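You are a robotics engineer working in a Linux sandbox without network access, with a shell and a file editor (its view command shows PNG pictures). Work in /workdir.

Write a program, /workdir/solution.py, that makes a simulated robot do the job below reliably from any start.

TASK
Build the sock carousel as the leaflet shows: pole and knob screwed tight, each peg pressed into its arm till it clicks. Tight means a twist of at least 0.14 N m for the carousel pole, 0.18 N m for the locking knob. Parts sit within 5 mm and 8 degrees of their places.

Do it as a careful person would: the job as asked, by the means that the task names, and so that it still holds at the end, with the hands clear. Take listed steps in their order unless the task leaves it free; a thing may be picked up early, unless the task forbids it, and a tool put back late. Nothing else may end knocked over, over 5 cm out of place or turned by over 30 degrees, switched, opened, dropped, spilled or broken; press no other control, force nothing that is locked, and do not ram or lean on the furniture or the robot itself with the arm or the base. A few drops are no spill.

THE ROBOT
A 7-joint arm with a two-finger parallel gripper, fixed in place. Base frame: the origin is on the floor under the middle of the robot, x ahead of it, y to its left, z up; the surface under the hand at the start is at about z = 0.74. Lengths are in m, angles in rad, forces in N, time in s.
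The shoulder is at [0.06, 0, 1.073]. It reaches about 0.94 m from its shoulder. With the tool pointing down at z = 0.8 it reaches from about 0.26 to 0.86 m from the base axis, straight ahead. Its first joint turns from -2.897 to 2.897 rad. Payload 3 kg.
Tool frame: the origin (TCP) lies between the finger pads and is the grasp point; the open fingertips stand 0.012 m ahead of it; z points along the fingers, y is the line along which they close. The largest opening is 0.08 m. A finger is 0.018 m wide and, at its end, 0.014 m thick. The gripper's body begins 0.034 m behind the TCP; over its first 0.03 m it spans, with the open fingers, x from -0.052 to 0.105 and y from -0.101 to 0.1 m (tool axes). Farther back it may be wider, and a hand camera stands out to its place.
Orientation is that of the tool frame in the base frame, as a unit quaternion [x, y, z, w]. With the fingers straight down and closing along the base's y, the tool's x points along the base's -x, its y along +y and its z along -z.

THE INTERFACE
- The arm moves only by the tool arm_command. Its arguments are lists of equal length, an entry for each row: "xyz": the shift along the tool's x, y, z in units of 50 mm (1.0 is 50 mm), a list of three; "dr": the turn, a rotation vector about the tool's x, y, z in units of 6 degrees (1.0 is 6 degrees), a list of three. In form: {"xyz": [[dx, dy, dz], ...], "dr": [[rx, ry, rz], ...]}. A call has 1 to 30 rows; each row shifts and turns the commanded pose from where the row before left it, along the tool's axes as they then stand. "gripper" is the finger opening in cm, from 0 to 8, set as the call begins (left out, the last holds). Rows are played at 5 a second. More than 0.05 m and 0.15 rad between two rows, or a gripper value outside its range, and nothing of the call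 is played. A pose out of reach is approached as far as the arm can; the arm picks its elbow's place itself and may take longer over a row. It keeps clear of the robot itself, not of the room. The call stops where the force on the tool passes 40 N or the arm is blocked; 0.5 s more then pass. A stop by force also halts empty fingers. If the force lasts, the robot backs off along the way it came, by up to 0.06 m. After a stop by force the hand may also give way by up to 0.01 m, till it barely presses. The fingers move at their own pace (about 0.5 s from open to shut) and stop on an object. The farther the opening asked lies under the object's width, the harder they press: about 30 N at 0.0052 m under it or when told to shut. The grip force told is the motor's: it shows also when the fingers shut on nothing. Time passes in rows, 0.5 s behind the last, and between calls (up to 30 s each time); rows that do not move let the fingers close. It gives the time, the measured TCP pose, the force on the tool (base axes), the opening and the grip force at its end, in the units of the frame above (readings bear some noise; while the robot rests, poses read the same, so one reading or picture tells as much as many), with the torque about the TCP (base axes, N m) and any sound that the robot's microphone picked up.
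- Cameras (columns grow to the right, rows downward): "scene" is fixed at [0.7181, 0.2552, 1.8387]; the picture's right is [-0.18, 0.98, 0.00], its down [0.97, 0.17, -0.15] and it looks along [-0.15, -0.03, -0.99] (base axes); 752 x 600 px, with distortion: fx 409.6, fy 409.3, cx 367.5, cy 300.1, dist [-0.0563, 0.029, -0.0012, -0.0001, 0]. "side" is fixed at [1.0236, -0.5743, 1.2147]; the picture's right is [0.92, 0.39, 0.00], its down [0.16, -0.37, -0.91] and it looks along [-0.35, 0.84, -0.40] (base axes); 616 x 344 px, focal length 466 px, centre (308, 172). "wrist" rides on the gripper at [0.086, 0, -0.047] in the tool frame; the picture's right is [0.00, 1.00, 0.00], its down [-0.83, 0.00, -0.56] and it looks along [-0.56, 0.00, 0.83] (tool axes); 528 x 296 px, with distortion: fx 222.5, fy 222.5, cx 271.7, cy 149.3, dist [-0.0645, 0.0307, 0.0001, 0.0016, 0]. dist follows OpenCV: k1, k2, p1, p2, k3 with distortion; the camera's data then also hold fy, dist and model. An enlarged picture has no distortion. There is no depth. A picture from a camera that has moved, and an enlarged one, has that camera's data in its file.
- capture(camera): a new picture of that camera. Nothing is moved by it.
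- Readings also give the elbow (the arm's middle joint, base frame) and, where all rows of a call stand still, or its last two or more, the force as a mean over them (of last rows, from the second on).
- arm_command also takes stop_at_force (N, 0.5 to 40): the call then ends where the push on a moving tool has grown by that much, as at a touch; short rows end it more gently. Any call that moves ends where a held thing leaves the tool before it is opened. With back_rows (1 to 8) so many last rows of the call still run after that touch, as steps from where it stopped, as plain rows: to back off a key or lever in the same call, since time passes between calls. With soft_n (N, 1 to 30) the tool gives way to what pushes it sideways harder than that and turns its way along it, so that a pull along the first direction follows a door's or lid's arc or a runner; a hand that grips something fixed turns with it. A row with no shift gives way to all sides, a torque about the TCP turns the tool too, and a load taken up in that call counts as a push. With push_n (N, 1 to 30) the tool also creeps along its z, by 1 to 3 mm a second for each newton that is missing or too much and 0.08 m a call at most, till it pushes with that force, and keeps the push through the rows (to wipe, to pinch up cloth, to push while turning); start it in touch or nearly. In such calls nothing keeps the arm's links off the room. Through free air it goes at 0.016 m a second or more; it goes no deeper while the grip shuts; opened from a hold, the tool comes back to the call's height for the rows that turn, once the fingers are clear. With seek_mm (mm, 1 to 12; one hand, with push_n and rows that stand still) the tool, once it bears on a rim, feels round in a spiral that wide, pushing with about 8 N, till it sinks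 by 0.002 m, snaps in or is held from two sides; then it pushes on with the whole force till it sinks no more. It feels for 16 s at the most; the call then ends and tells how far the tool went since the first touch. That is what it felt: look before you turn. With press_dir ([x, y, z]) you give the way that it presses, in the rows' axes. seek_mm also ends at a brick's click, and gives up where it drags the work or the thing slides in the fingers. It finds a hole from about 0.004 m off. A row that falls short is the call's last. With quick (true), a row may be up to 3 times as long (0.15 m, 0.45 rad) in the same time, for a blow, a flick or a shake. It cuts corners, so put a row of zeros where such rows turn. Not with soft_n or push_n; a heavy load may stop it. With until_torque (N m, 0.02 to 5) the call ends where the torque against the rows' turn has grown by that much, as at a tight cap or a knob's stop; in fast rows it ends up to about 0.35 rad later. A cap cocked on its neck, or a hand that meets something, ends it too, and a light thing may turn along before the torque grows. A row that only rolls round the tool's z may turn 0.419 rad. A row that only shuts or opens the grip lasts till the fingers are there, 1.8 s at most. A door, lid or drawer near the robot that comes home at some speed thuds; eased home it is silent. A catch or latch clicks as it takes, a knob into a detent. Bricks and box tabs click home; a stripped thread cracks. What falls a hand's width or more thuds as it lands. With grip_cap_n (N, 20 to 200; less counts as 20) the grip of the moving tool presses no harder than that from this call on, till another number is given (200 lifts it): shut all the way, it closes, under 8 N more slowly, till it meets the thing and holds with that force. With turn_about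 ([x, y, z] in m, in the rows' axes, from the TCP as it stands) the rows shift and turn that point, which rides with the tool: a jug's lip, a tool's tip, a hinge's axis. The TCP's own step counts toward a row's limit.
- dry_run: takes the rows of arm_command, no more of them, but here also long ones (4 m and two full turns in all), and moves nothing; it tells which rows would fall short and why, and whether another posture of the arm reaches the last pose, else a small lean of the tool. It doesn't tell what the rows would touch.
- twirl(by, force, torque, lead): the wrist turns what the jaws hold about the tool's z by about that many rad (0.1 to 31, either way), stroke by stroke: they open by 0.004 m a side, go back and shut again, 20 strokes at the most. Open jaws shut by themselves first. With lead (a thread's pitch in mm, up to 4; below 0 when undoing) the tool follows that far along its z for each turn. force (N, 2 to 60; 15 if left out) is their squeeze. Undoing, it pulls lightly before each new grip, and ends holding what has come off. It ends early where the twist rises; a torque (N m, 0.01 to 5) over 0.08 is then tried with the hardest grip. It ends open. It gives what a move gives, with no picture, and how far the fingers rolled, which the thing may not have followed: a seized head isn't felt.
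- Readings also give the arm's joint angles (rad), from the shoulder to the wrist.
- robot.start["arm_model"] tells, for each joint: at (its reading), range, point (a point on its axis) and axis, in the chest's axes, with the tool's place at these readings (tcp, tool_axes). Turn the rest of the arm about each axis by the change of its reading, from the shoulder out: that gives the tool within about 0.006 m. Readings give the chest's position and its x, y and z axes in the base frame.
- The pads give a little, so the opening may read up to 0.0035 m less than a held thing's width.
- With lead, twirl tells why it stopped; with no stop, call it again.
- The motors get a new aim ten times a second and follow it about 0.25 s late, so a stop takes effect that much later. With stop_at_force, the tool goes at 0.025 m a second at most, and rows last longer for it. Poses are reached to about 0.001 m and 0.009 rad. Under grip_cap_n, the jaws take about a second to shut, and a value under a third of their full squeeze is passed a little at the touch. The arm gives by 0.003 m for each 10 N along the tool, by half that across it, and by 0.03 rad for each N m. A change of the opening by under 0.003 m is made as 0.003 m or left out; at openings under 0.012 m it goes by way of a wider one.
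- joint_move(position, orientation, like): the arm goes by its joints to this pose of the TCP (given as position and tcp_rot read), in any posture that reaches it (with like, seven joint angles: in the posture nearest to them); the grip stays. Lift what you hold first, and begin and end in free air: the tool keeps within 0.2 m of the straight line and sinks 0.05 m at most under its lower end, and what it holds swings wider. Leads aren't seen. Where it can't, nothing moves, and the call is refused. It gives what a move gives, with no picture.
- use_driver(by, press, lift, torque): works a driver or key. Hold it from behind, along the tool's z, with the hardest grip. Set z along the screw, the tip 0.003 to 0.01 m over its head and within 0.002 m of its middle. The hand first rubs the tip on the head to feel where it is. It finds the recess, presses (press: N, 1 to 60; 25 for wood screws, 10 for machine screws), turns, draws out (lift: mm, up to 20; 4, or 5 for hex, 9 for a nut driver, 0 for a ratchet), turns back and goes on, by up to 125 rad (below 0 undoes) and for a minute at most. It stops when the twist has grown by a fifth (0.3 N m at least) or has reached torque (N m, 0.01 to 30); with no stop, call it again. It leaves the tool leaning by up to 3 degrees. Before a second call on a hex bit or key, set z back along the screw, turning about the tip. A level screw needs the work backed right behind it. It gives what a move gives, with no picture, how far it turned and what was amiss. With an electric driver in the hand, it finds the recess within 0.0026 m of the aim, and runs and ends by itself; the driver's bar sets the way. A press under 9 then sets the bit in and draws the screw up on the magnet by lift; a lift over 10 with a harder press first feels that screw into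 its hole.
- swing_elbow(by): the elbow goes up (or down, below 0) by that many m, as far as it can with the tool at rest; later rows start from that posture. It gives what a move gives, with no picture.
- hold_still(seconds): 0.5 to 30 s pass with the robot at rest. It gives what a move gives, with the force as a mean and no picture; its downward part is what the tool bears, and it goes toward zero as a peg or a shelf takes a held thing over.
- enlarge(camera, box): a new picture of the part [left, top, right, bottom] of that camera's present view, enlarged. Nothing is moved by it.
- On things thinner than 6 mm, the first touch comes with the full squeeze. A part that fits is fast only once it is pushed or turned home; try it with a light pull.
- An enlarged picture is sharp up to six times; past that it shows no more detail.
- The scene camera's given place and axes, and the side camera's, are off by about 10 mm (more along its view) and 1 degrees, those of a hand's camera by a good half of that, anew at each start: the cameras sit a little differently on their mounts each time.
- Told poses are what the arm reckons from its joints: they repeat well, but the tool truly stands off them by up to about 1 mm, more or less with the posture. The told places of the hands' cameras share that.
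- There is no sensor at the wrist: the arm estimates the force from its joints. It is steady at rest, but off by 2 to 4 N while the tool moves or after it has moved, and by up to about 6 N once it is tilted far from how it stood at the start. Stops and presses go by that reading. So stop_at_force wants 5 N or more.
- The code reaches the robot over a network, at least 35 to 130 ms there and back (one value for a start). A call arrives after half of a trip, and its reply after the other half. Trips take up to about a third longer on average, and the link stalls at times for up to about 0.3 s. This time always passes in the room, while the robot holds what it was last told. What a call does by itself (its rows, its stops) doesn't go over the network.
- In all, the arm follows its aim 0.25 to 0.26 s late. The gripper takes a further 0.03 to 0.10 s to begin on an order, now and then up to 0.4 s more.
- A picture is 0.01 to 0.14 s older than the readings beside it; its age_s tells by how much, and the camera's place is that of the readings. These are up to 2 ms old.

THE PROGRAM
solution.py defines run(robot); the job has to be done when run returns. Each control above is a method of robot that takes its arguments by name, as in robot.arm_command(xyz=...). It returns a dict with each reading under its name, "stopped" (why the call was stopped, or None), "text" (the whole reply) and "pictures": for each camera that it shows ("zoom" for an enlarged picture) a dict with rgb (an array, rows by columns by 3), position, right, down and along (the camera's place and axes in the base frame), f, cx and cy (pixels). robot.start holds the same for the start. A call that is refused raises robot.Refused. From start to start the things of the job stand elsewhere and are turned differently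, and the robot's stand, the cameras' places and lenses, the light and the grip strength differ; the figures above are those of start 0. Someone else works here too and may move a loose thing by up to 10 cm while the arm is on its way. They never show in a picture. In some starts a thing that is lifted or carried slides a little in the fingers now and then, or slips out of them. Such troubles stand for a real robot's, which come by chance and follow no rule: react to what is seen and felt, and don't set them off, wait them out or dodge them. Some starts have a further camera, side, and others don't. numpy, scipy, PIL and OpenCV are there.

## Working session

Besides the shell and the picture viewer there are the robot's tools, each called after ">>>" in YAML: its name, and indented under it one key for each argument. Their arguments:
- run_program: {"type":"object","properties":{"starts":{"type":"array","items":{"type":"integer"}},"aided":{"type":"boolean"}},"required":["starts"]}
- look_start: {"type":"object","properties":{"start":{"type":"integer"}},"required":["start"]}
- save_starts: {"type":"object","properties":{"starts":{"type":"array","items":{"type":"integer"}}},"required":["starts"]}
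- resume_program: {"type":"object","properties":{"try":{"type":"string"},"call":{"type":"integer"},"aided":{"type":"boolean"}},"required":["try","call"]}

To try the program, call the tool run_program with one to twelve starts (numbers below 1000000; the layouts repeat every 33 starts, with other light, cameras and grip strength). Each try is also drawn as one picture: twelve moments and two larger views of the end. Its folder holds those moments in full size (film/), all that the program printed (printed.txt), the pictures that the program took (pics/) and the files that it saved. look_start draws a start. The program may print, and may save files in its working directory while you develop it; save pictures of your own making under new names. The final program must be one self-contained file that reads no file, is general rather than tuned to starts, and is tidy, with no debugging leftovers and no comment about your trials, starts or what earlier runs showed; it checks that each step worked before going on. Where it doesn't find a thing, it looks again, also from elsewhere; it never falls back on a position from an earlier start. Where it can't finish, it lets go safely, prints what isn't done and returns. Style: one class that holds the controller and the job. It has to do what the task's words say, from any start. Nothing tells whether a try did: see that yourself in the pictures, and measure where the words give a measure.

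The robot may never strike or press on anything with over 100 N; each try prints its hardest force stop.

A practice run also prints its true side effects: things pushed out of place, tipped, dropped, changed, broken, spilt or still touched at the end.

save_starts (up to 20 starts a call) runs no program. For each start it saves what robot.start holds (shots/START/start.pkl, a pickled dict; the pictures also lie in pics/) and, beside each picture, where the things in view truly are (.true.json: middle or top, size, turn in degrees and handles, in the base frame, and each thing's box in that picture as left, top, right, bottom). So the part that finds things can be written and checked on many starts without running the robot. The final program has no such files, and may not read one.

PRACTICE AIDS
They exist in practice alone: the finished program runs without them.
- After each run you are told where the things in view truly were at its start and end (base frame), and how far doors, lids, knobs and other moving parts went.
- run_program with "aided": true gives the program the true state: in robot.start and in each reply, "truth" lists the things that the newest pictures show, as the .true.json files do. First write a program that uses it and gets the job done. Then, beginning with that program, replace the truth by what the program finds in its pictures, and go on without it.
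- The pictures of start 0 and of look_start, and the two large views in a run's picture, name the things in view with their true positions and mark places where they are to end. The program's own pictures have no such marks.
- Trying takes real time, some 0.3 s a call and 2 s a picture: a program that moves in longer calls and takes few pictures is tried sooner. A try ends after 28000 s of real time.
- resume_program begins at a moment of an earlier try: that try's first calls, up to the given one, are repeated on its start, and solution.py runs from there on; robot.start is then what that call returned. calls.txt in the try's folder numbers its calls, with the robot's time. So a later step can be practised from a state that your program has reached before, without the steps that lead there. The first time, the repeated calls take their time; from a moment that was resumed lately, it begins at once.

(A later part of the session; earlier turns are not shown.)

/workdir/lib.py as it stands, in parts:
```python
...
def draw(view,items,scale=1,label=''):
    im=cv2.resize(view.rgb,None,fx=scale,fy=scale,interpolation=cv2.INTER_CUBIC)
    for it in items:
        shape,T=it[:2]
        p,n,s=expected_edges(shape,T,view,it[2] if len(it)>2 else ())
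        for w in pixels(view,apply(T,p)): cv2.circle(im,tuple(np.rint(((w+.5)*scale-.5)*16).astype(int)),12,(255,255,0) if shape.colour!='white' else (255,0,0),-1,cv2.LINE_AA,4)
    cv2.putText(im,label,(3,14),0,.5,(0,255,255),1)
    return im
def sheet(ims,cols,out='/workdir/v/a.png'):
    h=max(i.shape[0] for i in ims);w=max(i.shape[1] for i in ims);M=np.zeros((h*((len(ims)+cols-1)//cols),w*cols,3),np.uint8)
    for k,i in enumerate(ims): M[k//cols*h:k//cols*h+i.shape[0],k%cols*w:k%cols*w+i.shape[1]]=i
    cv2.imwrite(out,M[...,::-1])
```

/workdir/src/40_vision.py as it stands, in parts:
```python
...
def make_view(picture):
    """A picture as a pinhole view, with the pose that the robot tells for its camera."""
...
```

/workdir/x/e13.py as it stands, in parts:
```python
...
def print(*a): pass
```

```bash
cd /workdir; cat src/30_shapes.py src/40_vision.py
```

```text
# ---------------------------------------------------------------- shapes (given in mm, kept in m)

def circle(radius, z, centre=(0, 0), count=40):
    a = np.arange(count) * 2 * np.pi / count
    return np.stack([centre[0] + radius * np.cos(a), centre[1] + radius * np.sin(a), np.full(count, z)], 1)


def lathe(*profile, centre=(0, 0), count=40):
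    return np.vstack([circle(radius, z, centre, count) for radius, z in profile])


def block(x, y, z):
    return np.array(list(itertools.product(x, y, z)), float)


def rim(points, closed=True):
    """Sharp edges round a face that looks up, the face lying to the left of their way."""
    points = np.array(points, float)
    edges = np.stack([points, np.roll(points, -1, 0)], 1)
    return edges if closed else edges[:-1]


def make_shape(colour, solids, rims=(), outlined=True, spacing=3.0):
    """A body as a union of convex solids, with a cloud of points on its surface."""
    pieces, cloud = [], []
    for points in solids:
        hull = ConvexHull(points * MM)
        faces = np.unique(hull.equations.round(6), axis=0)
        corners = hull.points[hull.vertices]
        middle = corners.mean(0)
        pieces.append(Record(corners=corners, faces=faces, middle=middle,
                             radius=np.linalg.norm(corners - middle, axis=1).max()))
        for a, b, c in hull.points[hull.simplices]:
            n = int(max(np.linalg.norm(e) for e in (a - b, b - c, c - a)) / (0.7 * spacing * MM)) + 1
            i, j = np.triu_indices(n + 1)
            cloud.append(a + np.outer(i / n, b - a) + np.outer(1 - j / n, c - a))
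    cloud = np.vstack(cloud)
    cloud = cloud[np.unique(np.floor(cloud / (spacing * MM)), axis=0, return_index=True)[1]]
    return Record(colour=colour, pieces=pieces, cloud=cloud, outlined=outlined,
                  corners=np.vstack([piece.corners for piece in pieces]),
                  rims=np.vstack(rims) * MM if len(rims) else np.zeros((0, 2, 3)))


def hub_shape():
    top = []
    slot = [(31.78, -3.76), (25.1, -3.76), (25.1, -7.25), (14.6, -7.25), (14.6, 7.25), (25.1, 7.25), (25.1, 3.76)]
    arc = [(32 * np.cos(a), 32 * np.sin(a)) for a in np.linspace(6.75, 65.25, 13)[:-1] * DEG]
    for k in range(5):
        top += [about_z(k * 72 * DEG) @ (x, y, 27) for x, y in slot + arc]
    return make_shape('blue', [lathe((32, 0), (32, 27)), lathe((12, 27), (12, 39), (11, 40))],
                      [rim(top), rim(circle(6.22, 40)[::-1]), rim(circle(11.05, 40))], outlined=False)


def arm_shape():
    """The arm's origin lies on the hub's axis, level with the arm's underside."""
    ring = circle(13.6, 10, (RING_RADIUS / MM, 0))
    web = np.vstack([block((24.7, 49.5), (-3.5, 3.5), (0, 22)), block((125,), (-3.5, 3.5), (0, 10))])
    side = [(24.7, 6.9, 22), (24.7, 3.5, 22), (49.5, 3.5, 22), (124, 3.5, 10.2)]
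    top = side[::-1] + [(15, 6.9, 22), (15, -6.9, 22)] + [(x, -y, z) for x, y, z in side]
    return make_shape('white', [block((15, 24.7), (-6.9, 6.9), (0, 22)), web, np.vstack([ring, ring * (1, 1, 0)])],
                      [rim(top, False), rim(np.roll(ring, -22, 0)[:37], False),
                       rim(circle(8, 10, (RING_RADIUS / MM, 0))[::-1])], outlined=False)


def finger_solids(opening, side):
    """One finger in the tool's axes, for an opening in mm."""
    tip = block((-8.8, 8.8), (0, 14), (-6, 12))
    pad = block((-8.8, 8.8), (0, 9), (-16, -6))
    shank = np.vstack([block((-10.5, 10.5), (7, 15), (-6,)), block((-10.5, 10.5), (13, 26.5), (-24, -35))])
    return [(points + (0, opening / 2, 0)) * (1, side, 1) for points in (tip, pad, shank)]


RING_RADIUS = 137.4 * MM
SHAPES = {
    'foot': make_shape('white', [lathe((80, 0), (80, 10), (78, 12), (20, 20), count=90), lathe((19, 20), (14.1, 30)),
                                 lathe((4, 30), (4, 41), (3, 42))], [rim(circle(14.1, 30)), rim(circle(3, 42))], spacing=5),
    'pole': make_shape('white', [lathe((13, 0), (13, 16), (11, 19)), lathe((11, 19), (11, 111)),
                                 lathe((11, 111), (16, 117), (16, 121.3)), lathe((6, 121.3), (6, 161.3)),
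                                 lathe((4, 161.3), (4, 171), (3, 172))]),
    'hub': hub_shape(),
    'arm': arm_shape(),
    'knob': make_shape('pink', [lathe((30.3, 0), (30.3, 2.3), (19, 6)), lathe((19, 6), (19, 25.5), (17.2, 28), (9, 31), (1, 32))]),
    'peg': make_shape('pink', [lathe((11, 46.5), (11, 55.8), (10.3, 57), (6, 59.4), (1, 60)), lathe((7.6, 35.5), (7.6, 46.5)),
                               np.vstack([block((-5.8, 5.8), (-4, 4), (10.6, 35.5)), block((-3.6, 3.6), (-4, 4), (0,))])]),
}


# ---------------------------------------------------------------- pictures

def make_view(picture):
    """A picture as a pinhole view, with the pose that the robot tells for its camera."""
    rgb = np.ascontiguousarray(picture['rgb'])
    f, cx, cy = picture['f'], picture['cx'] - 0.5, picture['cy'] - 0.5
    if picture.get('dist') is not None:
        K = np.array([[f, 0, cx], [0, picture.get('fy', f), cy], [0, 0, 1]])
        rgb = cv2.undistort(rgb, K, np.array(picture['dist'], float), None, np.array([[f, 0, cx], [0, f, cy], [0, 0, 1]]))
    u, _, vt = np.linalg.svd(np.array([picture['right'], picture['down'], picture['along']]).T)
    return Record(rgb=rgb, smooth=cv2.GaussianBlur(rgb.astype(np.float32), (0, 0), 0.8), f=f, centre=np.array([cx, cy]),
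                  size=np.array(rgb.shape[1::-1]), told=pose(picture['position'], u @ vt))


def pixels(view, points):
    """Where points, given in the camera's axes, show in the picture."""
    return view.f * points[..., :2] / np.maximum(points[..., 2:], 1e-3) + view.centre


def rays(view, where):
    """The directions, in the camera's axes, in which pixels look."""
    xy = (np.asarray(where, float) - view.centre) / view.f
    return np.concatenate([xy, np.ones(xy.shape[:-1] + (1,))], -1)


def sample(image, where):
    where = where.astype(np.float32)
    return cv2.remap(image, where[..., 0], where[..., 1], cv2.INTER_LINEAR, borderMode=cv2.BORDER_REPLICATE)


def tint(rgb, colour):
    """How strongly colours lean towards pink, blue or green, whatever their brightness."""
    r, g, b = np.moveaxis(np.asarray(rgb, np.float32), -1, 0)
    lean = {'pink': r - g, 'blue': b - r, 'green': g - (r + b) / 2}[colour]
    return lean / (r + g + b + 30)


def first_hit(shape, T, directions):
    """How far along each ray from the origin the shape at pose T is met (infinite for a miss)."""
    eye = inverse(T)[:3, 3]
    directions = directions @ T[:3, :3]
    units = unit(directions)
    nearest = np.full(len(directions), np.inf)
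    for piece in shape.pieces:
        near = np.linalg.norm(np.cross(units, piece.middle - eye), axis=1) < piece.radius
        if near.any():
            height = piece.faces[:, :3] @ eye + piece.faces[:, 3]
            rate = directions[near] @ piece.faces[:, :3].T
            t = -height / np.where(np.abs(rate) < 1e-12, 1e-12, rate)
            enter = np.where(rate < 0, t, -np.inf).max(1)
            leave = np.where(rate >= 0, t, np.inf).min(1)
            nearest[near] = np.minimum(nearest[near], np.where((enter < leave) & (leave > 0), enter, np.inf))
    return nearest


def spread_along(edges, view, T, step):
    """Points every step pixels along edges, with the picture's normals to the right of their way."""
    ends = pixels(view, apply(T, edges))
    way = ends[:, 1] - ends[:, 0]
    lengths = np.minimum(np.linalg.norm(way, axis=1), 3000) + 1e-9
    total = np.cumsum(lengths)
    at = np.arange(step / 2, total[-1], step)
    k = np.searchsorted(total, at)
    part = 1 - (total[k] - at) / lengths[k]
    return edges[k, 0] + part[:, None] * (edges[k, 1] - edges[k, 0]), unit(way[k]) @ np.array([[0, 1], [-1, 0]])


def expected_edges(shape, T, view, others=(), step=5):
    """Points of the shape (at T in the camera's axes) where the picture should show an edge."""
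    points, normals, sharp = [np.zeros((0, 3))], [np.zeros((0, 2))], [np.zeros(0, bool)]
    face_on = inverse(T)[2, 3] > shape.corners[:, 2].max() and len(shape.rims)
    if face_on:
        p, n = spread_along(shape.rims, view, T, step)
        free = first_hit(shape, T, apply(T, p)) > 0.985
        points, normals, sharp = [p[free]], [n[free]], [np.ones(free.sum(), bool)]
    if shape.outlined or not face_on:
        for piece in shape.pieces:
            flat = pixels(view, apply(T, piece.corners)).astype(np.float32)
            loop = piece.corners[cv2.convexHull(flat, clockwise=True, returnPoints=False)[:, 0]]
            p, n = spread_along(rim(loop), view, T, step)
            free = np.isinf(first_hit(shape, T, rays(view, pixels(view, apply(T, p)) + 2 * n)))
            points, normals, sharp = points + [p[free]], normals + [n[free]], sharp + [np.zeros(free.sum(), bool)]
    points, normals, sharp = np.vstack(points), np.vstack(normals), np.concatenate(sharp)
    seen = apply(T, points)
    where = pixels(view, seen)
    keep = np.all((where > 4) & (where < view.size - 5), axis=1) & (seen[:, 2] > 0.02)
    for other, at in others:
        for offset in (-3, 3):
            if keep.any():
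                depth = first_hit(other, at, rays(view, where[keep] + offset * normals[keep]))
                alike = other.colour == shape.colour != 'white'
                keep[keep] = np.isinf(depth) if alike else depth > seen[keep, 2]
    return points[keep], normals[keep], sharp[keep]


def edge_profiles(view, where, normals, sharp, colour, reach):
    """How much the picture looks like the expected edge at each pixel's step along the normals."""
    steps = np.arange(-reach - 3, reach + 4)
    line = where[:, None] + steps[None, :, None] * normals[:, None]
    along = 1.2 * normals[:, None, ::-1] * (1, -1)
    colours = sum(sample(view.smooth, line + k * along) for k in (-1, 0, 1)) / 3
    light = colours.mean(-1)
    slope = np.linalg.norm(colours[:, 4:-2] - colours[:, 2:-4], axis=-1)
    wide = np.linalg.norm(colours[:, 6:] - colours[:, :-6], axis=-1)
    strength = np.maximum(slope - 0.3 * wide, 0) / (light[:, 3:-3] + 40)
    strength = strength / (strength + 0.04)
    darker = np.clip(0.3 + 8 * (light[:, :-6] - light[:, 6:]) / (light[:, 3:-3] + 40), 0, 1)
    if colour == 'white':
        gate = np.where(sharp[:, None], np.maximum(darker, 0.4), 1.0)
    elif colour == 'black':
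        gate = 1 - darker
    else:
        lean = tint(colours, colour)
        paler = np.clip((lean[:, :-6] - lean[:, 6:]) / 0.08, 0, 1)
        gate = np.where(sharp[:, None], np.maximum(darker, paler), paler)
    inside = np.all((line[:, 3:-3] > 1) & (line[:, 3:-3] < view.size - 2), axis=-1)
    return strength * gate * inside, slope


def nearest_edges(strength, slope, expected, width):
    """For each profile the offset of the best edge near the expected offset, and its strength."""
    reach = strength.shape[1] // 2
    peak = (slope[:, 1:-1] >= slope[:, :-2]) & (slope[:, 1:-1] > slope[:, 2:])
    offsets = np.arange(-reach + 1, reach)
    score = strength[:, 1:-1] * peak * np.exp(-0.5 * ((offsets - expected[:, None]) / width) ** 2)
    k = score.argmax(1) + 1
    rows = np.arange(len(k))
    a, b, c = slope[rows, k - 1], slope[rows, k], slope[rows, k + 1]
    fine = np.clip(0.5 * (a - c) / np.minimum(a - 2 * b + c, -1e-6), -0.5, 0.5)
    return k - reach + fine, np.where(score.max(1) > 0.02, strength[rows, k], 0)


def align(sightings, place, sigma, reach, start=None):
    """Finds the parameters at which shapes best fit the edges in their views.

    sightings: (shape, view, things that may hide it) each; place(parameters): each shape's pose in its
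    camera's axes; sigma: how far each parameter may be from zero; reach: how far edges are sought, in m.
    """
    sigma = np.asarray(sigma, float)
    x = np.zeros(len(sigma)) if start is None else start / sigma
    chance = np.random.default_rng(0)
    result = Record(values=x * sigma, match=0.0, matches=np.zeros(len(sightings)), count=0, error=sigma)
    for level, span in enumerate((reach, reach / 3, 0, 0)):
        poses = place(x * sigma)
        varied = [place((x + 0.01 * e) * sigma) for e in np.eye(len(x))]
        sets = []
        for k, (shape, view, others) in enumerate(sightings):
            points, normals, sharp = expected_edges(shape, poses[k], view, others)
            if len(points):
                seen = apply(poses[k], points)
                where = pixels(view, seen)
                scale = view.f / np.median(seen[:, 2])
                steps = int(np.clip(span * scale, 0, 120)) + 5
                J = np.stack([((pixels(view, apply(v[k], points)) - where) * normals).sum(1) / 0.01 for v in varied], 1)
                strength, slope = edge_profiles(view, where, normals, sharp, shape.colour, steps)
                sets.append(Record(k=k, J=J, strength=strength, slope=slope, steps=steps,
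                                   slack=np.hypot(0.7, 0.12 * MM * scale)))
        if not sets:
            return result
        dx = vote(sets, x, chance) if span else np.zeros(len(x))
        for width in (3, 2, 1.5, 1.5):
            H, g = np.eye(len(x)), -x
            for s in sets:
                offset, s.found = nearest_edges(s.strength, s.slope, s.J @ dx, 1.5 * width * s.slack)
                s.miss = (offset - s.J @ dx) / s.slack
                weight = 0.2 * s.found / (1 + (s.miss / width) ** 2) ** 2 / s.slack ** 2
                H, g = H + s.J.T @ (weight[:, None] * s.J), g + s.J.T @ (weight * offset)
            dx = np.linalg.solve(H, g)
        x = x + dx
    good = [(np.abs(s.miss) < 2) & (s.found > 0.25) for s in sets]
    for s, hits in zip(sets, good):
        result.matches[s.k] = hits.mean()
    result.values, result.error = x * sigma, np.sqrt(np.diag(np.linalg.inv(H))) * sigma
    result.match, result.count = np.concatenate(good).mean(), sum(map(len, good))
    return result


def vote(sets, x, chance):
    """The step in the parameters that lays the most points on edges, by a narrowing random search."""
    every = max(1, sum(len(s.J) for s in sets) // 300)
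    stiffness = np.eye(len(x)) + sum((s.J / s.steps).T @ (s.J / s.steps) for s in sets) * 5 / sum(len(s.J) for s in sets)
    scatter = np.linalg.cholesky(np.linalg.inv(stiffness)).T
    best = np.zeros((1, len(x)))
    for size in (1.0, 0.5, 0.25, 0.12, 0.06):
        trials = np.vstack([best, best[chance.integers(len(best), size=500)]
                            + size * chance.normal(size=(500, len(x))) @ scatter])
        score, count = np.zeros(len(trials)), 0
        for s in sets:
            blur = max(1, int(0.12 * size * s.steps))
            strength = cv2.dilate(s.strength[::every].astype(np.float32), np.ones((1, 2 * blur - 1), np.uint8))
            strength = cv2.blur(strength, (2 * blur + 1, 1))
            at = np.rint(s.J[::every] @ trials.T).astype(int) + s.steps
            inside = (at >= 0) & (at <= 2 * s.steps)
            score += (np.take_along_axis(strength, np.clip(at, 0, 2 * s.steps), 1) * inside).sum(0)
            count += len(strength)
        best = trials[np.argsort(0.004 * ((x + trials) ** 2).sum(1) - score / count)[:12]]
    return best[0]
```

```bash
cd /workdir; cat x/ctl.py; cat x/e13.py; cat mk.sh; cat lib.py
```

```text
import pickle,time
np.set_printoptions(precision=4,suppress=True,linewidth=170)
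class C:
    def __init__(self,robot):
        self.robot=robot;self.note(robot.start if 'position' in robot.start else robot.hold_still(seconds=.5));self.aim=self.tool.copy();self.log=[]
        self.fix=np.eye(4);self.pics=robot.start.get('pictures')
        self.mount=pose([.0863,-.0003,-.0466],np.array([[0,1,0],[-.8269,0,-.5623],[-.5623,0,.8269]]).T)
        self.wide=Record(f=222.5,centre=np.array([271.7,149.3]),size=np.array([528,296]))
    def note(self,r):
        self.last=r;self.tool=pose(r['position'],Rotation.from_quat(r['tcp_rot']).as_matrix());self.q=np.array(r['joint angles'])
        if r.get('stopped'): self.aim=self.tool.copy()
        return r
    def say(self,what):
        r=self.last;known=('time_s','position','tcp_rot','wrist_','opening','grasp_force','joint','elbow','chest')
        print(what,'t',r['time_s'],'p',np.array(r['position'])*1e3,'F',r['wrist_force'],'M',r['wrist_torque'],'o',r['opening'],r['grasp_force'],'|',[l for l in r['text'].split('\n') if not l.startswith(known)])
    def cmd(self,xyz=((0,0,0),),dr=None,**k):
        return self.note(self.robot.arm_command(xyz=[list(map(float,v)) for v in xyz],dr=[[0,0,0]]*len(xyz) if dr is None else [list(map(float,v)) for v in dr],**k))
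    def move(self,T,step=.04,ang=.12,**k):
        d=T[:3,3]-self.aim[:3,3];w=turn_between(self.aim,T);n=max(1,int(np.ceil(max(np.linalg.norm(d)/step,np.linalg.norm(w)/ang))))
        xyz=[(self.aim[:3,:3]@turn(w*i/n)).T@d/n/.05 for i in range(n)];dr=[w/n/(6*DEG)]*n;self.aim=T.copy()
        for i in range(0,n,30):
            if self.cmd(xyz[i:i+30],dr[i:i+30],**k)['stopped']: break
        return self.last
    def jump(self,T):
        q,c=best_postures(T,200);assert np.isfinite(c[0]),'no ik'
        self.aim=T.copy();return self.note(self.robot.joint_move(position=T[:3,3].tolist(),orientation=Rotation.from_matrix(T[:3,:3]).as_quat().tolist(),like=q[0].tolist()))
    def follow(self,path,**k):
        xyz=[];dr=[];A=self.aim
        for T in path:
            d=T[:3,3]-A[:3,3];w=turn_between(A,T);n=max(1,int(np.ceil(max(np.linalg.norm(d)/.048,np.linalg.norm(w)/.145))))
            xyz+=[(A[:3,:3]@turn(w*i/n)).T@d/n/.05 for i in range(n)];dr+=[w/n/(6*DEG)]*n;A=T
        self.aim=A.copy()
        for i in range(0,len(xyz),30):
            if self.cmd(xyz[i:i+30],dr[i:i+30],**k)['stopped']: self.say('STOPPED');break
    def fly(self,B,h=1.03):
        A=self.aim;q,c=best_postures(B,200);assert np.isfinite(c[0]),'no ik';q=q[0]
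        def split(T):
            S=least_turn(-Z,T[:3,2]);d=T[:3,3]-SHOULDER
            return np.array([np.hypot(*d[:2]),bearing(d),max(h,T[2,3]),bearing((S.T@T[:3,:3])[:,0]),*Rotation.from_matrix(S).as_rotvec()])
        a,b=split(A),split(B);want=a[3]+b[1]-a[1]-(q[6]-self.q[6]);b[3]=want+wrapped(b[3]-want)
        n=int(max(np.linalg.norm(B[:2,3]-A[:2,3])/.044,np.linalg.norm((b-a)[3:])/.135))+1
        path=[pose([*(SHOULDER+v[0]*heading(v[1]))[:2],v[2]],turn(v[4:])@facing_down(v[3])) for v in np.linspace(a,b,n+1)]
        self.follow(path+[B]);print('  fly q',self.q,'want',q,'err',(self.tool[:3,3]-B[:3,3])*1e3)
    def grip(self,mm,**k): return self.cmd(gripper=mm/10,**k)
    def zoom(self,P,half,name=''):
        d=apply(inverse(self.tool@self.mount@self.fix),P);v=self.wide;c=pixels(v,d);h=np.clip(v.f*half/d[2]*v.size/v.size[1],v.size/12,v.size/2);c=np.clip(c,h,v.size-h)
        r=self.robot.enlarge(camera='wrist',box=[int(a) for a in(*(c-h),*(c+h))]);pic=r['pictures']['zoom']
        self.log.append(dict(name=name,pic=pic,T=self.tool,opening=self.last['opening'],fix=self.fix,truth=r.get('truth')));self.truth=r.get('truth')
        return make_view(pic)
    def side(self,P,half,name='',cam='side'):
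        p=self.pics[cam];v=make_view(p);d=apply(inverse(v.told),P);c=pixels(v,d);h=np.clip(v.f*half/d[2]*v.size/v.size[1],v.size/12,v.size/2);c=np.clip(c,h,v.size-h)
        r=self.robot.enlarge(camera=cam,box=[int(a) for a in(*(c-h),*(c+h))]);self.truth=r.get('truth')
        self.log.append(dict(name=name,pic=r['pictures']['zoom'],T=self.tool,truth=r.get('truth')))
    def tr(self,name): return [t for t in self.truth if name in t['name']]
    def look(self,P,az,dist=.2,pitch=0):
        R=facing_down(az,pitch);cam=pose((0,0,0),R)@self.mount;self.jump(pose(P-cam[:3,2]*dist-cam[:3,3],R))
    def fingers(self,view):
        o=self.last['opening']/MM;return [(make_shape('black',finger_solids(o,1)+finger_solids(o,-1),spacing=50),inverse(self.mount@self.fix))]
    def measure(self,kind,T,view,sigma,reach=.004,others=()):
        cam=inverse(view.told@self.fix);oth=self.fingers(view)+[(SHAPES[k],cam@t) for k,t in others]
        r=align([(SHAPES[kind],view,oth)],lambda x:[cam@nudged(T,x)],sigma,reach)
        print('  fit',kind,'match %.2f n %d'%(r.match,r.count),r.values*1e3,'+-',r.error*1e3)
        T=nudged(T,r.values);self.log[-1].setdefault('fits',[]).append((kind,cam@T));return T
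    def calibrate(self,foot):
        az=bearing(foot[:3,3]);V=[]
        for a in(180,300,60):
            self.jump(pose(foot[:3,3]+.17*Z,facing_down(az+a*DEG)));V.append(self.zoom(foot[:3,3]+.02*Z,.085,'cal'))
        S=[(SHAPES['foot'],v,()) for v in V];place=lambda x:[inverse(nudged(v.told,x[:6]))@shifted(foot,[x[6],x[7],0]) for v in V]
        r=align(S,place,[.005]*3+[.008]*3+[.01,.01],.015);r=align(S,place,[.005]*3+[.008]*3+[.01,.01],.002,r.values);print('cal',r)
        self.fix=nudged(np.eye(4),r.values[:6]);return shifted(foot,[*r.values[6:],0])
    def save(self): pickle.dump(self.log,open('log.pkl','wb'))
def run(robot):
    c=C(robot)
    try: job(c)
    finally: c.save()
def job(c):
    T=c.robot.start['truth'];c.truth=T
    c.log.append(dict(name='scene',pic=c.pics['scene'],T=c.tool,q=c.q,truth=T))
    P=np.mean([t['centre'] for t in T if t['name'] in('swivel peg','carousel pole','slotted hub','locking knob')],0);P[2]=.75
    F=np.array(c.tr('foot')[0]['centre'])-.021*Z;A=np.mean([t['centre'] for t in c.tr('carousel arm')] or [c.tool[:3,3]],0);A[2]=.75
    c.side(P,.33,'scenezoom','scene');c.log[-1]['q']=c.q
    az=bearing(F);V=[]
    for a in(300,200,100):
        c.fly(pose(F+.19*Z,facing_down(az+(a+30)*DEG)),.93);V.append(c.zoom(F+.02*Z,.09,'cal'))
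    S=[(SHAPES['foot'],v,()) for v in V];place=lambda x:[inverse(nudged(v.told,x[:6]))@pose(F+[x[6],x[7],0]) for v in V]
    r=align(S,place,[.005]*3+[.008]*3+[.01,.01],.015);r=align(S,place,[.005]*3+[.008]*3+[.01,.01],.002,r.values);print('cal',r.values*1e3,r.match)
    c.fix=nudged(np.eye(4),r.values[:6])
    def view(P,opts,half,name):
        for a,p,d in opts:
            R=facing_down(bearing(P)+a*DEG,p*DEG);cam=pose((0,0,0),R)@c.mount;G=pose(P-cam[:3,2]*d-cam[:3,3],R)
            if best_postures(G,200)[1][0]<.6 and np.hypot(*G[:2,3])<.82: c.fly(G,1.05);c.zoom(P,half,name);c.log[-1]['q']=c.q;return
        print('no view',name)
    view(A,[(180,15,.33),(180,0,.33),(240,15,.33)],.17,'arms')
    view(P,[(180,0,.4),(180,-10,.4)],.2,'pegs0')
    c.side(A,.33,'scenearms','scene');c.log[-1]['q']=c.q
    view(P,[(-80,15,.38),(-100,10,.38),(-120,10,.38),(-140,5,.38)],.2,'pegs1')
    view(P,[(-20,34,.36),(-20,45,.36),(-20,55,.36)],.2,'pegs2')
def print(*a): pass
#!/bin/bash
cd /workdir; cat src/[0-4]*.py x/ctl.py "$@" > solution.py
import glob,pickle,json,time,sys
for _f in sorted(glob.glob('/workdir/src/[0-4]*.py')): exec(compile(open(_f).read(),_f,'exec'))
np.set_printoptions(precision=4,suppress=True,linewidth=170)
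def draw(view,items,scale=1,label=''):
    im=cv2.resize(view.rgb,None,fx=scale,fy=scale,interpolation=cv2.INTER_CUBIC)
    for it in items:
        shape,T=it[:2]
        p,n,s=expected_edges(shape,T,view,it[2] if len(it)>2 else ())
        for w in pixels(view,apply(T,p)): cv2.circle(im,tuple(np.rint(((w+.5)*scale-.5)*16).astype(int)),12,(255,255,0) if shape.colour!='white' else (255,0,0),-1,cv2.LINE_AA,4)
    cv2.putText(im,label,(3,14),0,.5,(0,255,255),1)
    return im
def sheet(ims,cols,out='/workdir/v/a.png'):
    h=max(i.shape[0] for i in ims);w=max(i.shape[1] for i in ims);M=np.zeros((h*((len(ims)+cols-1)//cols),w*cols,3),np.uint8)
    for k,i in enumerate(ims): M[k//cols*h:k//cols*h+i.shape[0],k%cols*w:k%cols*w+i.shape[1]]=i
    cv2.imwrite(out,M[...,::-1])
```

```bash
cd /workdir; cat x/e12.py | head -80; echo ------; cat x/e9.py | head -60; echo -----; cat dims.py; cat ortho.py; cat show.py
```

```text
def job(c):
    c.pics=pickle.load(open('/workdir/shots/16/start.pkl','rb'))['pictures'];c.fix=nudged(np.eye(4),[0.0033,0.0052,0.0073,-0.0071,-0.0036,-0.0025])
    F=np.array([.44,.386,.74]);az=bearing(F)+np.pi;c.side(F+.12*Z,.13)
    def st(w):
        t=c.last['truth'];g=lambda n:[a for a in t if n in a['name']][0]
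        print(w,'z %.1f'%(c.tool[2,3]*1e3),'F',c.last['wrist_force'],[(g(n)['yaw'],g(n)['tilt']) for n in('knob','hub','pole','foot')],[(a['centre'],a['tilt']) for a in t if 'swivel' in a['name'] and a['centre'][2]>.83],[a['tilt'] for a in t if 'carousel arm' in a['name']],str(c.last['stopped'])[:30],[l for l in c.last['text'].split('\n') if 'sound' in l or 'hear' in l or 'click' in l],[k for k in c.last if 'sou' in k])
    c.grip(40,grip_cap_n=200)
    for k,(P,ya) in enumerate([((.578,.136),-102),((.542,.17),-31)]):
        peg=pose([*P,.747],about_z(-44*DEG));G=pose([0,0,.0605],facing_down(np.pi))
        c.fly(shifted(peg@G,.06*Z),1.02);peg=c.measure('peg',peg,c.zoom(peg[:3,3]+.045*Z,.04,'peg'),[.003,.003,.0005,.002,.002,1e-4])
        c.move(shifted(peg@G,.02*Z));c.move(peg@G,stop_at_force=10);c.grip(0);c.say('grip');held=inverse(c.tool)@peg
        arm=pose(F+.157*Z,about_z(ya*DEG)@turn(2*DEG*Y));ring=apply(arm,[RING_RADIUS,0,.01])
        c.fly(pose(ring+.066*Z,facing_down((ya+180+[90,0][k])*DEG)),1.04)
        v=c.zoom(c.tool[:3,3]-.04*Z,.06,'hover');Pg=c.measure('peg',c.tool@held,v,[.001,.0005,.001,.02,.01,.1]);held=inverse(c.tool)@Pg
        arm=c.measure('arm',arm,v,[.002,.003,.001,.005,.02,.02],others=[('peg',Pg)]);ring=apply(arm,[RING_RADIUS,0,.01]);print(ring,Pg[:3,3])
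        c.move(shifted(c.aim,(ring-Pg[:3,3])*(1,1,0)));c.side(ring,.05,'pre');c.move(shifted(c.aim,-.056*Z),step=.005,stop_at_force=5);c.side(ring,.05,'touch');c.side(F+.12*Z,.13);st('touch');print('depth',(ring-(c.tool@held)[:3,3])*1e3)
        for i in range(14):
            c.move(shifted(c.aim,-.0015*Z));st('push')
            if c.last['wrist_force'][2]>21 or 'click' in c.last['text']: break
        print(c.last['text'])
        c.side(ring,.05,'pressed');c.side(F+.12*Z,.13);c.move(shifted(c.aim,.005*Z));st('back');c.grip(40);c.move(shifted(c.aim,.05*Z));c.side(ring,.05,'free');c.side(F+.12*Z,.13);st('free')
------
def job(c):
    c.pics=pickle.load(open('/workdir/shots/16/start.pkl','rb'))['pictures'];c.fix=nudged(np.eye(4),[0.0033,0.0052,0.0073,-0.0071,-0.0036,-0.0025])
    F=np.array([.4494,.384,.74]);hub=pose(F+.1513*Z,about_z(123*DEG));az=bearing(F)+np.pi
    def st(w):
        t=c.last['truth'];g=lambda n:[a for a in t if n in a['name']][0]
        c.say(w);print('    ',[(n,g(n)['yaw'],g(n)['tilt'],g(n)['centre']) for n in('knob','hub','pole','foot')],[(a['centre'][2],a['tilt']) for a in t if 'carousel arm' in a['name']])
    arm=pose([.21,.552,.744],about_z(-95*DEG))@pose([-.083,0,0]);g=pose([.05,0,.0145],facing_down(np.pi,30*DEG))
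    gs=[pose([.05,0,.0145],facing_down(np.pi,p*DEG)) for p in(0,-15,15,-25,25)]
    q,cost=best_postures([arm@g for g in gs],200);print(cost,q[:,6]);g=gs[np.argmin(cost+[0,.1,.1,.2,.2])]
    c.grip(30);c.fly(shifted(arm@g@pose([-.03,0,0]),.09*Z),1.0)
    arm=c.measure('arm',arm,c.zoom(apply(arm,[.083,0,.01]),.08,'arm'),[.003,.003,.0005,.002,.002,.02])
    c.move(shifted(arm@g,.03*Z));c.move(arm@g,stop_at_force=10);c.grip(0);c.say('grip');held=inverse(c.tool)@arm
    slot=hub@pose([0,0,.005]);c.fly(shifted(slot@inverse(held),.027*Z),1.0)
    v=c.zoom(apply(slot,[.012,0,.027]),.04,'hover')
    A=c.measure('arm',c.tool@held,v,[.001,.0003,.001,.003,.01,.003],reach=.002,others=[('pole',pose(F+.03*Z))]);held=inverse(c.tool)@A
    H=c.measure('hub',hub,v,[.002,.002,.0005,.002,.002,.04],others=[('arm',A),('pole',pose(F+.03*Z))]);slot=H@inverse(hub)@slot;hub=H
    c.move(shifted(slot,.0245*Z)@inverse(held));print('pre',apply(inverse(slot)@c.tool@held,[.02,0,0])*1e3)
    c.move(shifted(c.aim,-.028*Z),step=.004,stop_at_force=7);c.say('touch');print(apply(inverse(slot)@c.tool@held,[.02,0,0])*1e3)
    if apply(inverse(slot)@c.tool@held,[.02,0,0])[2]>.004:
        c.cmd([(0,0,0)]*3,push_n=6,seek_mm=2,press_dir=(-c.tool[2,:3]).tolist());c.aim=c.tool.copy();c.say('seek');print(apply(inverse(slot)@c.tool@held,[.02,0,0])*1e3)
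    c.grip(55);c.move(shifted(c.aim,.06*Z))
    knob=pose([.705,.187,.744]);G=pose([0,0,.019],facing_down(bearing(knob[:3,3])+np.pi))
    c.fly(shifted(knob@G,.08*Z),1.02);knob=c.measure('knob',knob,c.zoom(knob[:3,3]+.015*Z,.045,'knob'),[.003,.003,.0005,.002,.002,1e-4])
    c.move(shifted(knob@G,.03*Z));c.move(knob@G,stop_at_force=10);c.grip(0);c.say('grip');held=inverse(c.tool)@knob
    c.fly(pose(F+(.202+.019+.005)*Z,facing_down(az-60*DEG)),1.02)
    v=c.zoom(c.tool[:3,3]-.035*Z,.06,'knobhover');K=c.measure('knob',c.tool@held,v,[.001,.001,.001,.01,.01,1e-4]);held=inverse(c.tool)@K;print(held)
    hub=c.measure('hub',hub,v,[.002,.002,.0005,.002,.002,.04],others=[('knob',K)]);print(hub[:3,3])
    c.move(shifted(c.aim,(hub[:3,3]-K[:3,3])*(1,1,0)));c.move(shifted(c.aim,-.035*Z),step=.004,stop_at_force=7);c.side(F+.12*Z,.13,'knobon');st('touch');print(((c.tool@held)[:3,3]-hub[:3,3])*1e3)
    c.side(F+.18*Z,.04,'knobon');c.side(F+.12*Z,.13,'knobon')
    for i in range(6):
        c.note(c.robot.twirl(by=6.0,force=10,torque=.07,lead=1.25));c.aim=c.tool.copy();st('twirl');c.side(F+.12*Z,.13,'knob')
        if 'twist' in c.last['text'] or 'torque' in str(c.last['stopped']): break
    c.side(F+.18*Z,.04,'knobon')
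-----
from lib import *
from scipy.optimize import least_squares
def fitdims(build,p0,views,poses,others=None,reach=.003,sig=[.002]*3+[.01]*3,rounds=3,ps=1.5):
    names=list(p0);p=np.array([p0[k] for k in names],float);pinit=p.copy();poses=list(poses);others=others or [()]*len(views)
    for it in range(rounds):
        sh=build(**dict(zip(names,p)));var=[build(**dict(zip(names,p+.1*e))) for e in np.eye(len(p))]
        H=np.eye(len(p))/ps**2;g=(pinit-p)/ps**2;ms=[]
        for i,v in enumerate(views):
            r=align([(sh,v,others[i])],lambda x:[nudged(poses[i],x)],sig,reach if it==0 else .0005);T=poses[i]=nudged(poses[i],r.values);ms.append(r.match)
            pts,n,s=expected_edges(sh,T,v,others[i],3);w=pixels(v,apply(T,pts))
            if not len(pts): continue
            sc=v.f/T[2,3]*MM
            st,sl=edge_profiles(v,w,n,s,sh.colour,int(2*sc)+4);wd=[1,.5,.3,.3,.3][it]*sc;off,f=nearest_edges(st,sl,np.zeros(len(w)),wd*1.5)
            J=[]
            for s2 in var:
                p2,n2,_=expected_edges(s2,T,v,(),.5);w2=pixels(v,apply(T,p2));k=cKDTree(w2).query(w)[1];J.append(np.clip(((w2[k]-w)*n).sum(1)/.1,-2*sc,2*sc))
            Jp=np.stack([((pixels(v,apply(nudged(T,e*1e-5),pts))-w)*n).sum(1)/1e-5*sg for e,sg in zip(np.eye(6),sig)],1);J=np.array(J).T
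            W=f/(1+(off/wd)**2)**2*.3;A=np.linalg.inv(Jp.T@(W[:,None]*Jp)+np.eye(6));B=J.T@(W[:,None]*Jp)
            H+=J.T@(W[:,None]*J)-B@A@B.T;g+=J.T@(W*off)-B@A@(Jp.T@(W*off))
        p=p+np.linalg.solve(H,g)
    print(np.round(ms,2));print({k:f'{a:.2f}+-{e:.2f}' for k,a,e in zip(names,p,np.sqrt(np.diag(np.linalg.inv(H))))})
    return build(**dict(zip(names,p))),poses
import json,pickle,sys,numpy as np,glob,cv2
def proj(p,P):
    d=P-np.array(p['position']); x=d@np.array(p['right']);y=d@np.array(p['down']);z=d@np.array(p['along'])
    x=x/z;y=y/z
    if p.get('dist') is not None:
        k1,k2,p1,p2,k3=p['dist'];r2=x*x+y*y;g=1+k1*r2+k2*r2*r2+k3*r2**3
        x,y=x*g+2*p1*x*y+p2*(r2+2*x*x),y*g+p1*(r2+2*y*y)+2*p2*x*y
    return np.stack([p['f']*x+p['cx'],p.get('fy',p['f'])*y+p['cy']],-1)
def things(s):
    th={}
    for f in glob.glob(f'shots/{s}/pics/*.true.json'):
        for t in json.load(open(f))['things']: th[(t['name'],tuple(t['centre']))]=t
    return list(th.values())
if __name__=='__main__':
  ims=[]
  for s in map(int,sys.argv[2:]):
    st=pickle.load(open(f'shots/{s}/start.pkl','rb'));p=st['pictures']['scene'];th=things(s)
    c=np.mean([t['centre'] for t in th if t['name'] in('swivel peg','carousel pole','slotted hub')],0)
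    a=np.arctan2(c[1],c[0]);f=np.array([np.cos(a),np.sin(a),0]);r=np.array([np.sin(a),-np.cos(a),0]);c[2]=.755
    n=400;u,v=np.meshgrid(np.arange(n)-n/2,np.arange(n)-n/2)
    P=c+u[...,None]*r*.0012-v[...,None]*f*.0012
    q=proj(p,P).astype(np.float32)
    im=cv2.remap(p['rgb'],q[...,0],q[...,1],cv2.INTER_CUBIC)
    for R in(.8,.86,.92):
        cv2.circle(im,(n//2,int(n/2+np.hypot(*c[:2])/.0012)),int(R/.0012),(255,255,0) if R==.86 else (120,120,0),1)
    cv2.putText(im,str(s),(5,25),0,.9,(255,0,0),2);ims.append(im)
  while len(ims)%5: ims.append(ims[0]*0)
  cv2.imwrite(sys.argv[1],np.vstack([np.hstack(ims[i:i+5]) for i in range(0,len(ims),5)])[...,::-1])
from lib import *
import re
L=pickle.load(open(sys.argv[1],'rb'));ims=[]
for i,e in enumerate(L):
    if re.search(sys.argv[2],f"{i} {e['name']}"):
        im=draw(make_view(e['pic']),[(SHAPES[k],T) for k,T in e.get('fits',[])],float(sys.argv[4]) if len(sys.argv)>4 else 1,f"{i} {e['name']}");ims.append(im)
sheet(ims,int(sys.argv[3]))
```

```bash
cd /workdir; python3 -c "
from lib import *
d=pickle.load(open('data/5.pkl','rb'))
for e in d:
    p=e['pic'];print(e['name'],p['rgb'].shape,p['f'],p['cx'],p['cy'],p.get('dist'),list(p.keys()), len(e['truth'] or []))
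for t in d[0]['truth']: print(t)
"; ls shots/5 shots/5/pics; ls runs | tail -30
```

```text
scene (600, 752, 3) 766.6 367.5 300.1 [-0.0563  0.029  -0.0012 -0.0001  0.    ] ['position', 'right', 'down', 'along', 'f', 'cx', 'cy', 'fy', 'dist', 'model', 'age_s', 'rgb'] 15
scenezoom (599, 752, 3) 1341.7 75.0 278.5 None ['position', 'right', 'down', 'along', 'f', 'cx', 'cy', 'age_s', 'rgb'] 15
cal (296, 528, 3) 361.6 264.7 233.1 None ['position', 'right', 'down', 'along', 'f', 'cx', 'cy', 'age_s', 'rgb'] 16
cal (296, 528, 3) 361.6 265.5 233.1 None ['position', 'right', 'down', 'along', 'f', 'cx', 'cy', 'age_s', 'rgb'] 16
cal (296, 528, 3) 361.4 266.3 231.3 None ['position', 'right', 'down', 'along', 'f', 'cx', 'cy', 'age_s', 'rgb'] 16
arms (296, 528, 3) 284.7 264.9 155.7 None ['position', 'right', 'down', 'along', 'f', 'cx', 'cy', 'age_s', 'rgb'] 15
pegs0 (296, 528, 3) 292.6 264.1 156.0 None ['position', 'right', 'down', 'along', 'f', 'cx', 'cy', 'age_s', 'rgb'] 15
scenearms (599, 752, 3) 1318.7 642.9 224.5 None ['position', 'right', 'down', 'along', 'f', 'cx', 'cy', 'age_s', 'rgb'] 15
pegs1 (296, 528, 3) 278.5 264.9 153.6 None ['position', 'right', 'down', 'along', 'f', 'cx', 'cy', 'age_s', 'rgb'] 15
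pegs2 (296, 528, 3) 265.0 264.8 155.7 None ['position', 'right', 'down', 'along', 'f', 'cx', 'cy', 'age_s', 'rgb'] 16
{'name': 'weighted carousel foot', 'centre': [0.581, 0.304, 0.761], 'size': [0.16, 0.16, 0.042], 'yaw': 55.0, 'tilt': 0, 'foot_top_z': [0.74, 0.782]}
{'name': 'slotted hub', 'centre': [0.809, 0.149, 0.764], 'size': [0.064, 0.064, 0.04], 'yaw': 135.0, 'tilt': 0, 'foot_top_z': [0.744, 0.784]}
{'name': 'carousel arm', 'centre': [0.287, 0.369, 0.755], 'size': [0.136, 0.026, 0.022], 'yaw': -22.0, 'tilt': 0, 'foot_top_z': [0.744, 0.766]}
{'name': 'carousel arm', 'centre': [0.309, 0.421, 0.755], 'size': [0.136, 0.026, 0.022], 'yaw': -22.0, 'tilt': 0, 'foot_top_z': [0.744, 0.766]}
{'name': 'carousel arm', 'centre': [0.33, 0.473, 0.755], 'size': [0.136, 0.026, 0.022], 'yaw': -22.0, 'tilt': 0, 'foot_top_z': [0.744, 0.766]}
{'name': 'carousel arm', 'centre': [0.351, 0.525, 0.755], 'size': [0.136, 0.026, 0.022], 'yaw': -22.0, 'tilt': 0, 'foot_top_z': [0.744, 0.766]}
{'name': 'carousel arm', 'centre': [0.372, 0.577, 0.755], 'size': [0.136, 0.026, 0.022], 'yaw': -22.0, 'tilt': 0, 'foot_top_z': [0.744, 0.766]}
{'name': 'carousel pole', 'centre': [0.961, 0.075, 0.83], 'size': [0.032, 0.032, 0.172], 'yaw': -132.0, 'tilt': 0, 'foot_top_z': [0.744, 0.915]}
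{'name': 'locking knob', 'centre': [0.893, 0.032, 0.76], 'size': [0.058, 0.058, 0.032], 'yaw': -71.0, 'tilt': 0, 'foot_top_z': [0.744, 0.776]}
{'name': 'swivel peg', 'centre': [0.689, 0.048, 0.777], 'size': [0.022, 0.022, 0.06], 'yaw': -38.0, 'tilt': 0, 'foot_top_z': [0.747, 0.807]}
{'name': 'swivel peg', 'centre': [0.729, 0.017, 0.777], 'size': [0.022, 0.022, 0.06], 'yaw': -38.0, 'tilt': 0, 'foot_top_z': [0.747, 0.807]}
{'name': 'swivel peg', 'centre': [0.84, -0.023, 0.752], 'size': [0.022, 0.022, 0.06], 'yaw': 147.0, 'tilt': 82, 'foot_top_z': [0.737, 0.768]}
{'name': 'swivel peg', 'centre': [0.794, 0.035, 0.752], 'size': [0.022, 0.022, 0.06], 'yaw': 61.0, 'tilt': 82, 'foot_top_z': [0.737, 0.768]}
{'name': 'swivel peg', 'centre': [0.839, -0.075, 0.752], 'size': [0.022, 0.022, 0.06], 'yaw': 95.0, 'tilt': 82, 'foot_top_z': [0.737, 0.768]}
{'name': 'green peg tray', 'centre': [0.833, 0.07, 0.767], 'size': [0.25, 0.3, 0.054], 'yaw': -38.0, 'tilt': 0, 'foot_top_z': [0.74, 0.794]}
shots/5:
pics
start.pkl

shots/5/pics:
000_scene.json
000_scene.png
000_scene.true.json
000_side.json
000_side.png
000_side.true.json
000_wrist.json
000_wrist.png
000_wrist.true.json
008_start16
009_start16
010_start16
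011_start16
012_start16
013_start16
014_start16
015_start16
016_start16
017_start16
018_start0
018_start1
018_start2
018_start3
018_start4
018_start5
018_start6
018_start7
018_start8
018_start9
019_start10
019_start11
019_start12
019_start13
019_start14
019_start15
019_start16
019_start17
019_start18
019_start19
```

```bash
cd /workdir; cat > dset.py <<'E'
from lib import *
def load(s):
    d=pickle.load(open(f'/workdir/data/{s}.pkl','rb'))
    for e in d:
        v=make_view(e['pic']);e['view']=v
        e['cam']=v.told if e['name'].startswith('scene') else v.told@d[-1]['fix']
    return d
def get(d,name):
    r=[e for e in d if e['name']==name];return r[0] if r else None
def truth(d):
    th={}
    for e in d:
        for t in e['truth'] or []: th[(t['name'],tuple(t['centre']))]=t
    return list(th.values())
E
python3 -c "
from dset import *
ims=[]
for s in range(20):
    e=get(load(s),'pegs2');im=draw(e['view'],[],1,str(s)) if e else np.zeros((296,528,3),np.uint8);ims.append(im[:,70:458])
sheet(ims,5)
ims=[]
for s in range(20):
    e=get(load(s),'scene');ims.append(draw(e['view'],[],.52,str(s)))
sheet(ims,5,'v/b.png')
"
```

```text
(no output)
```

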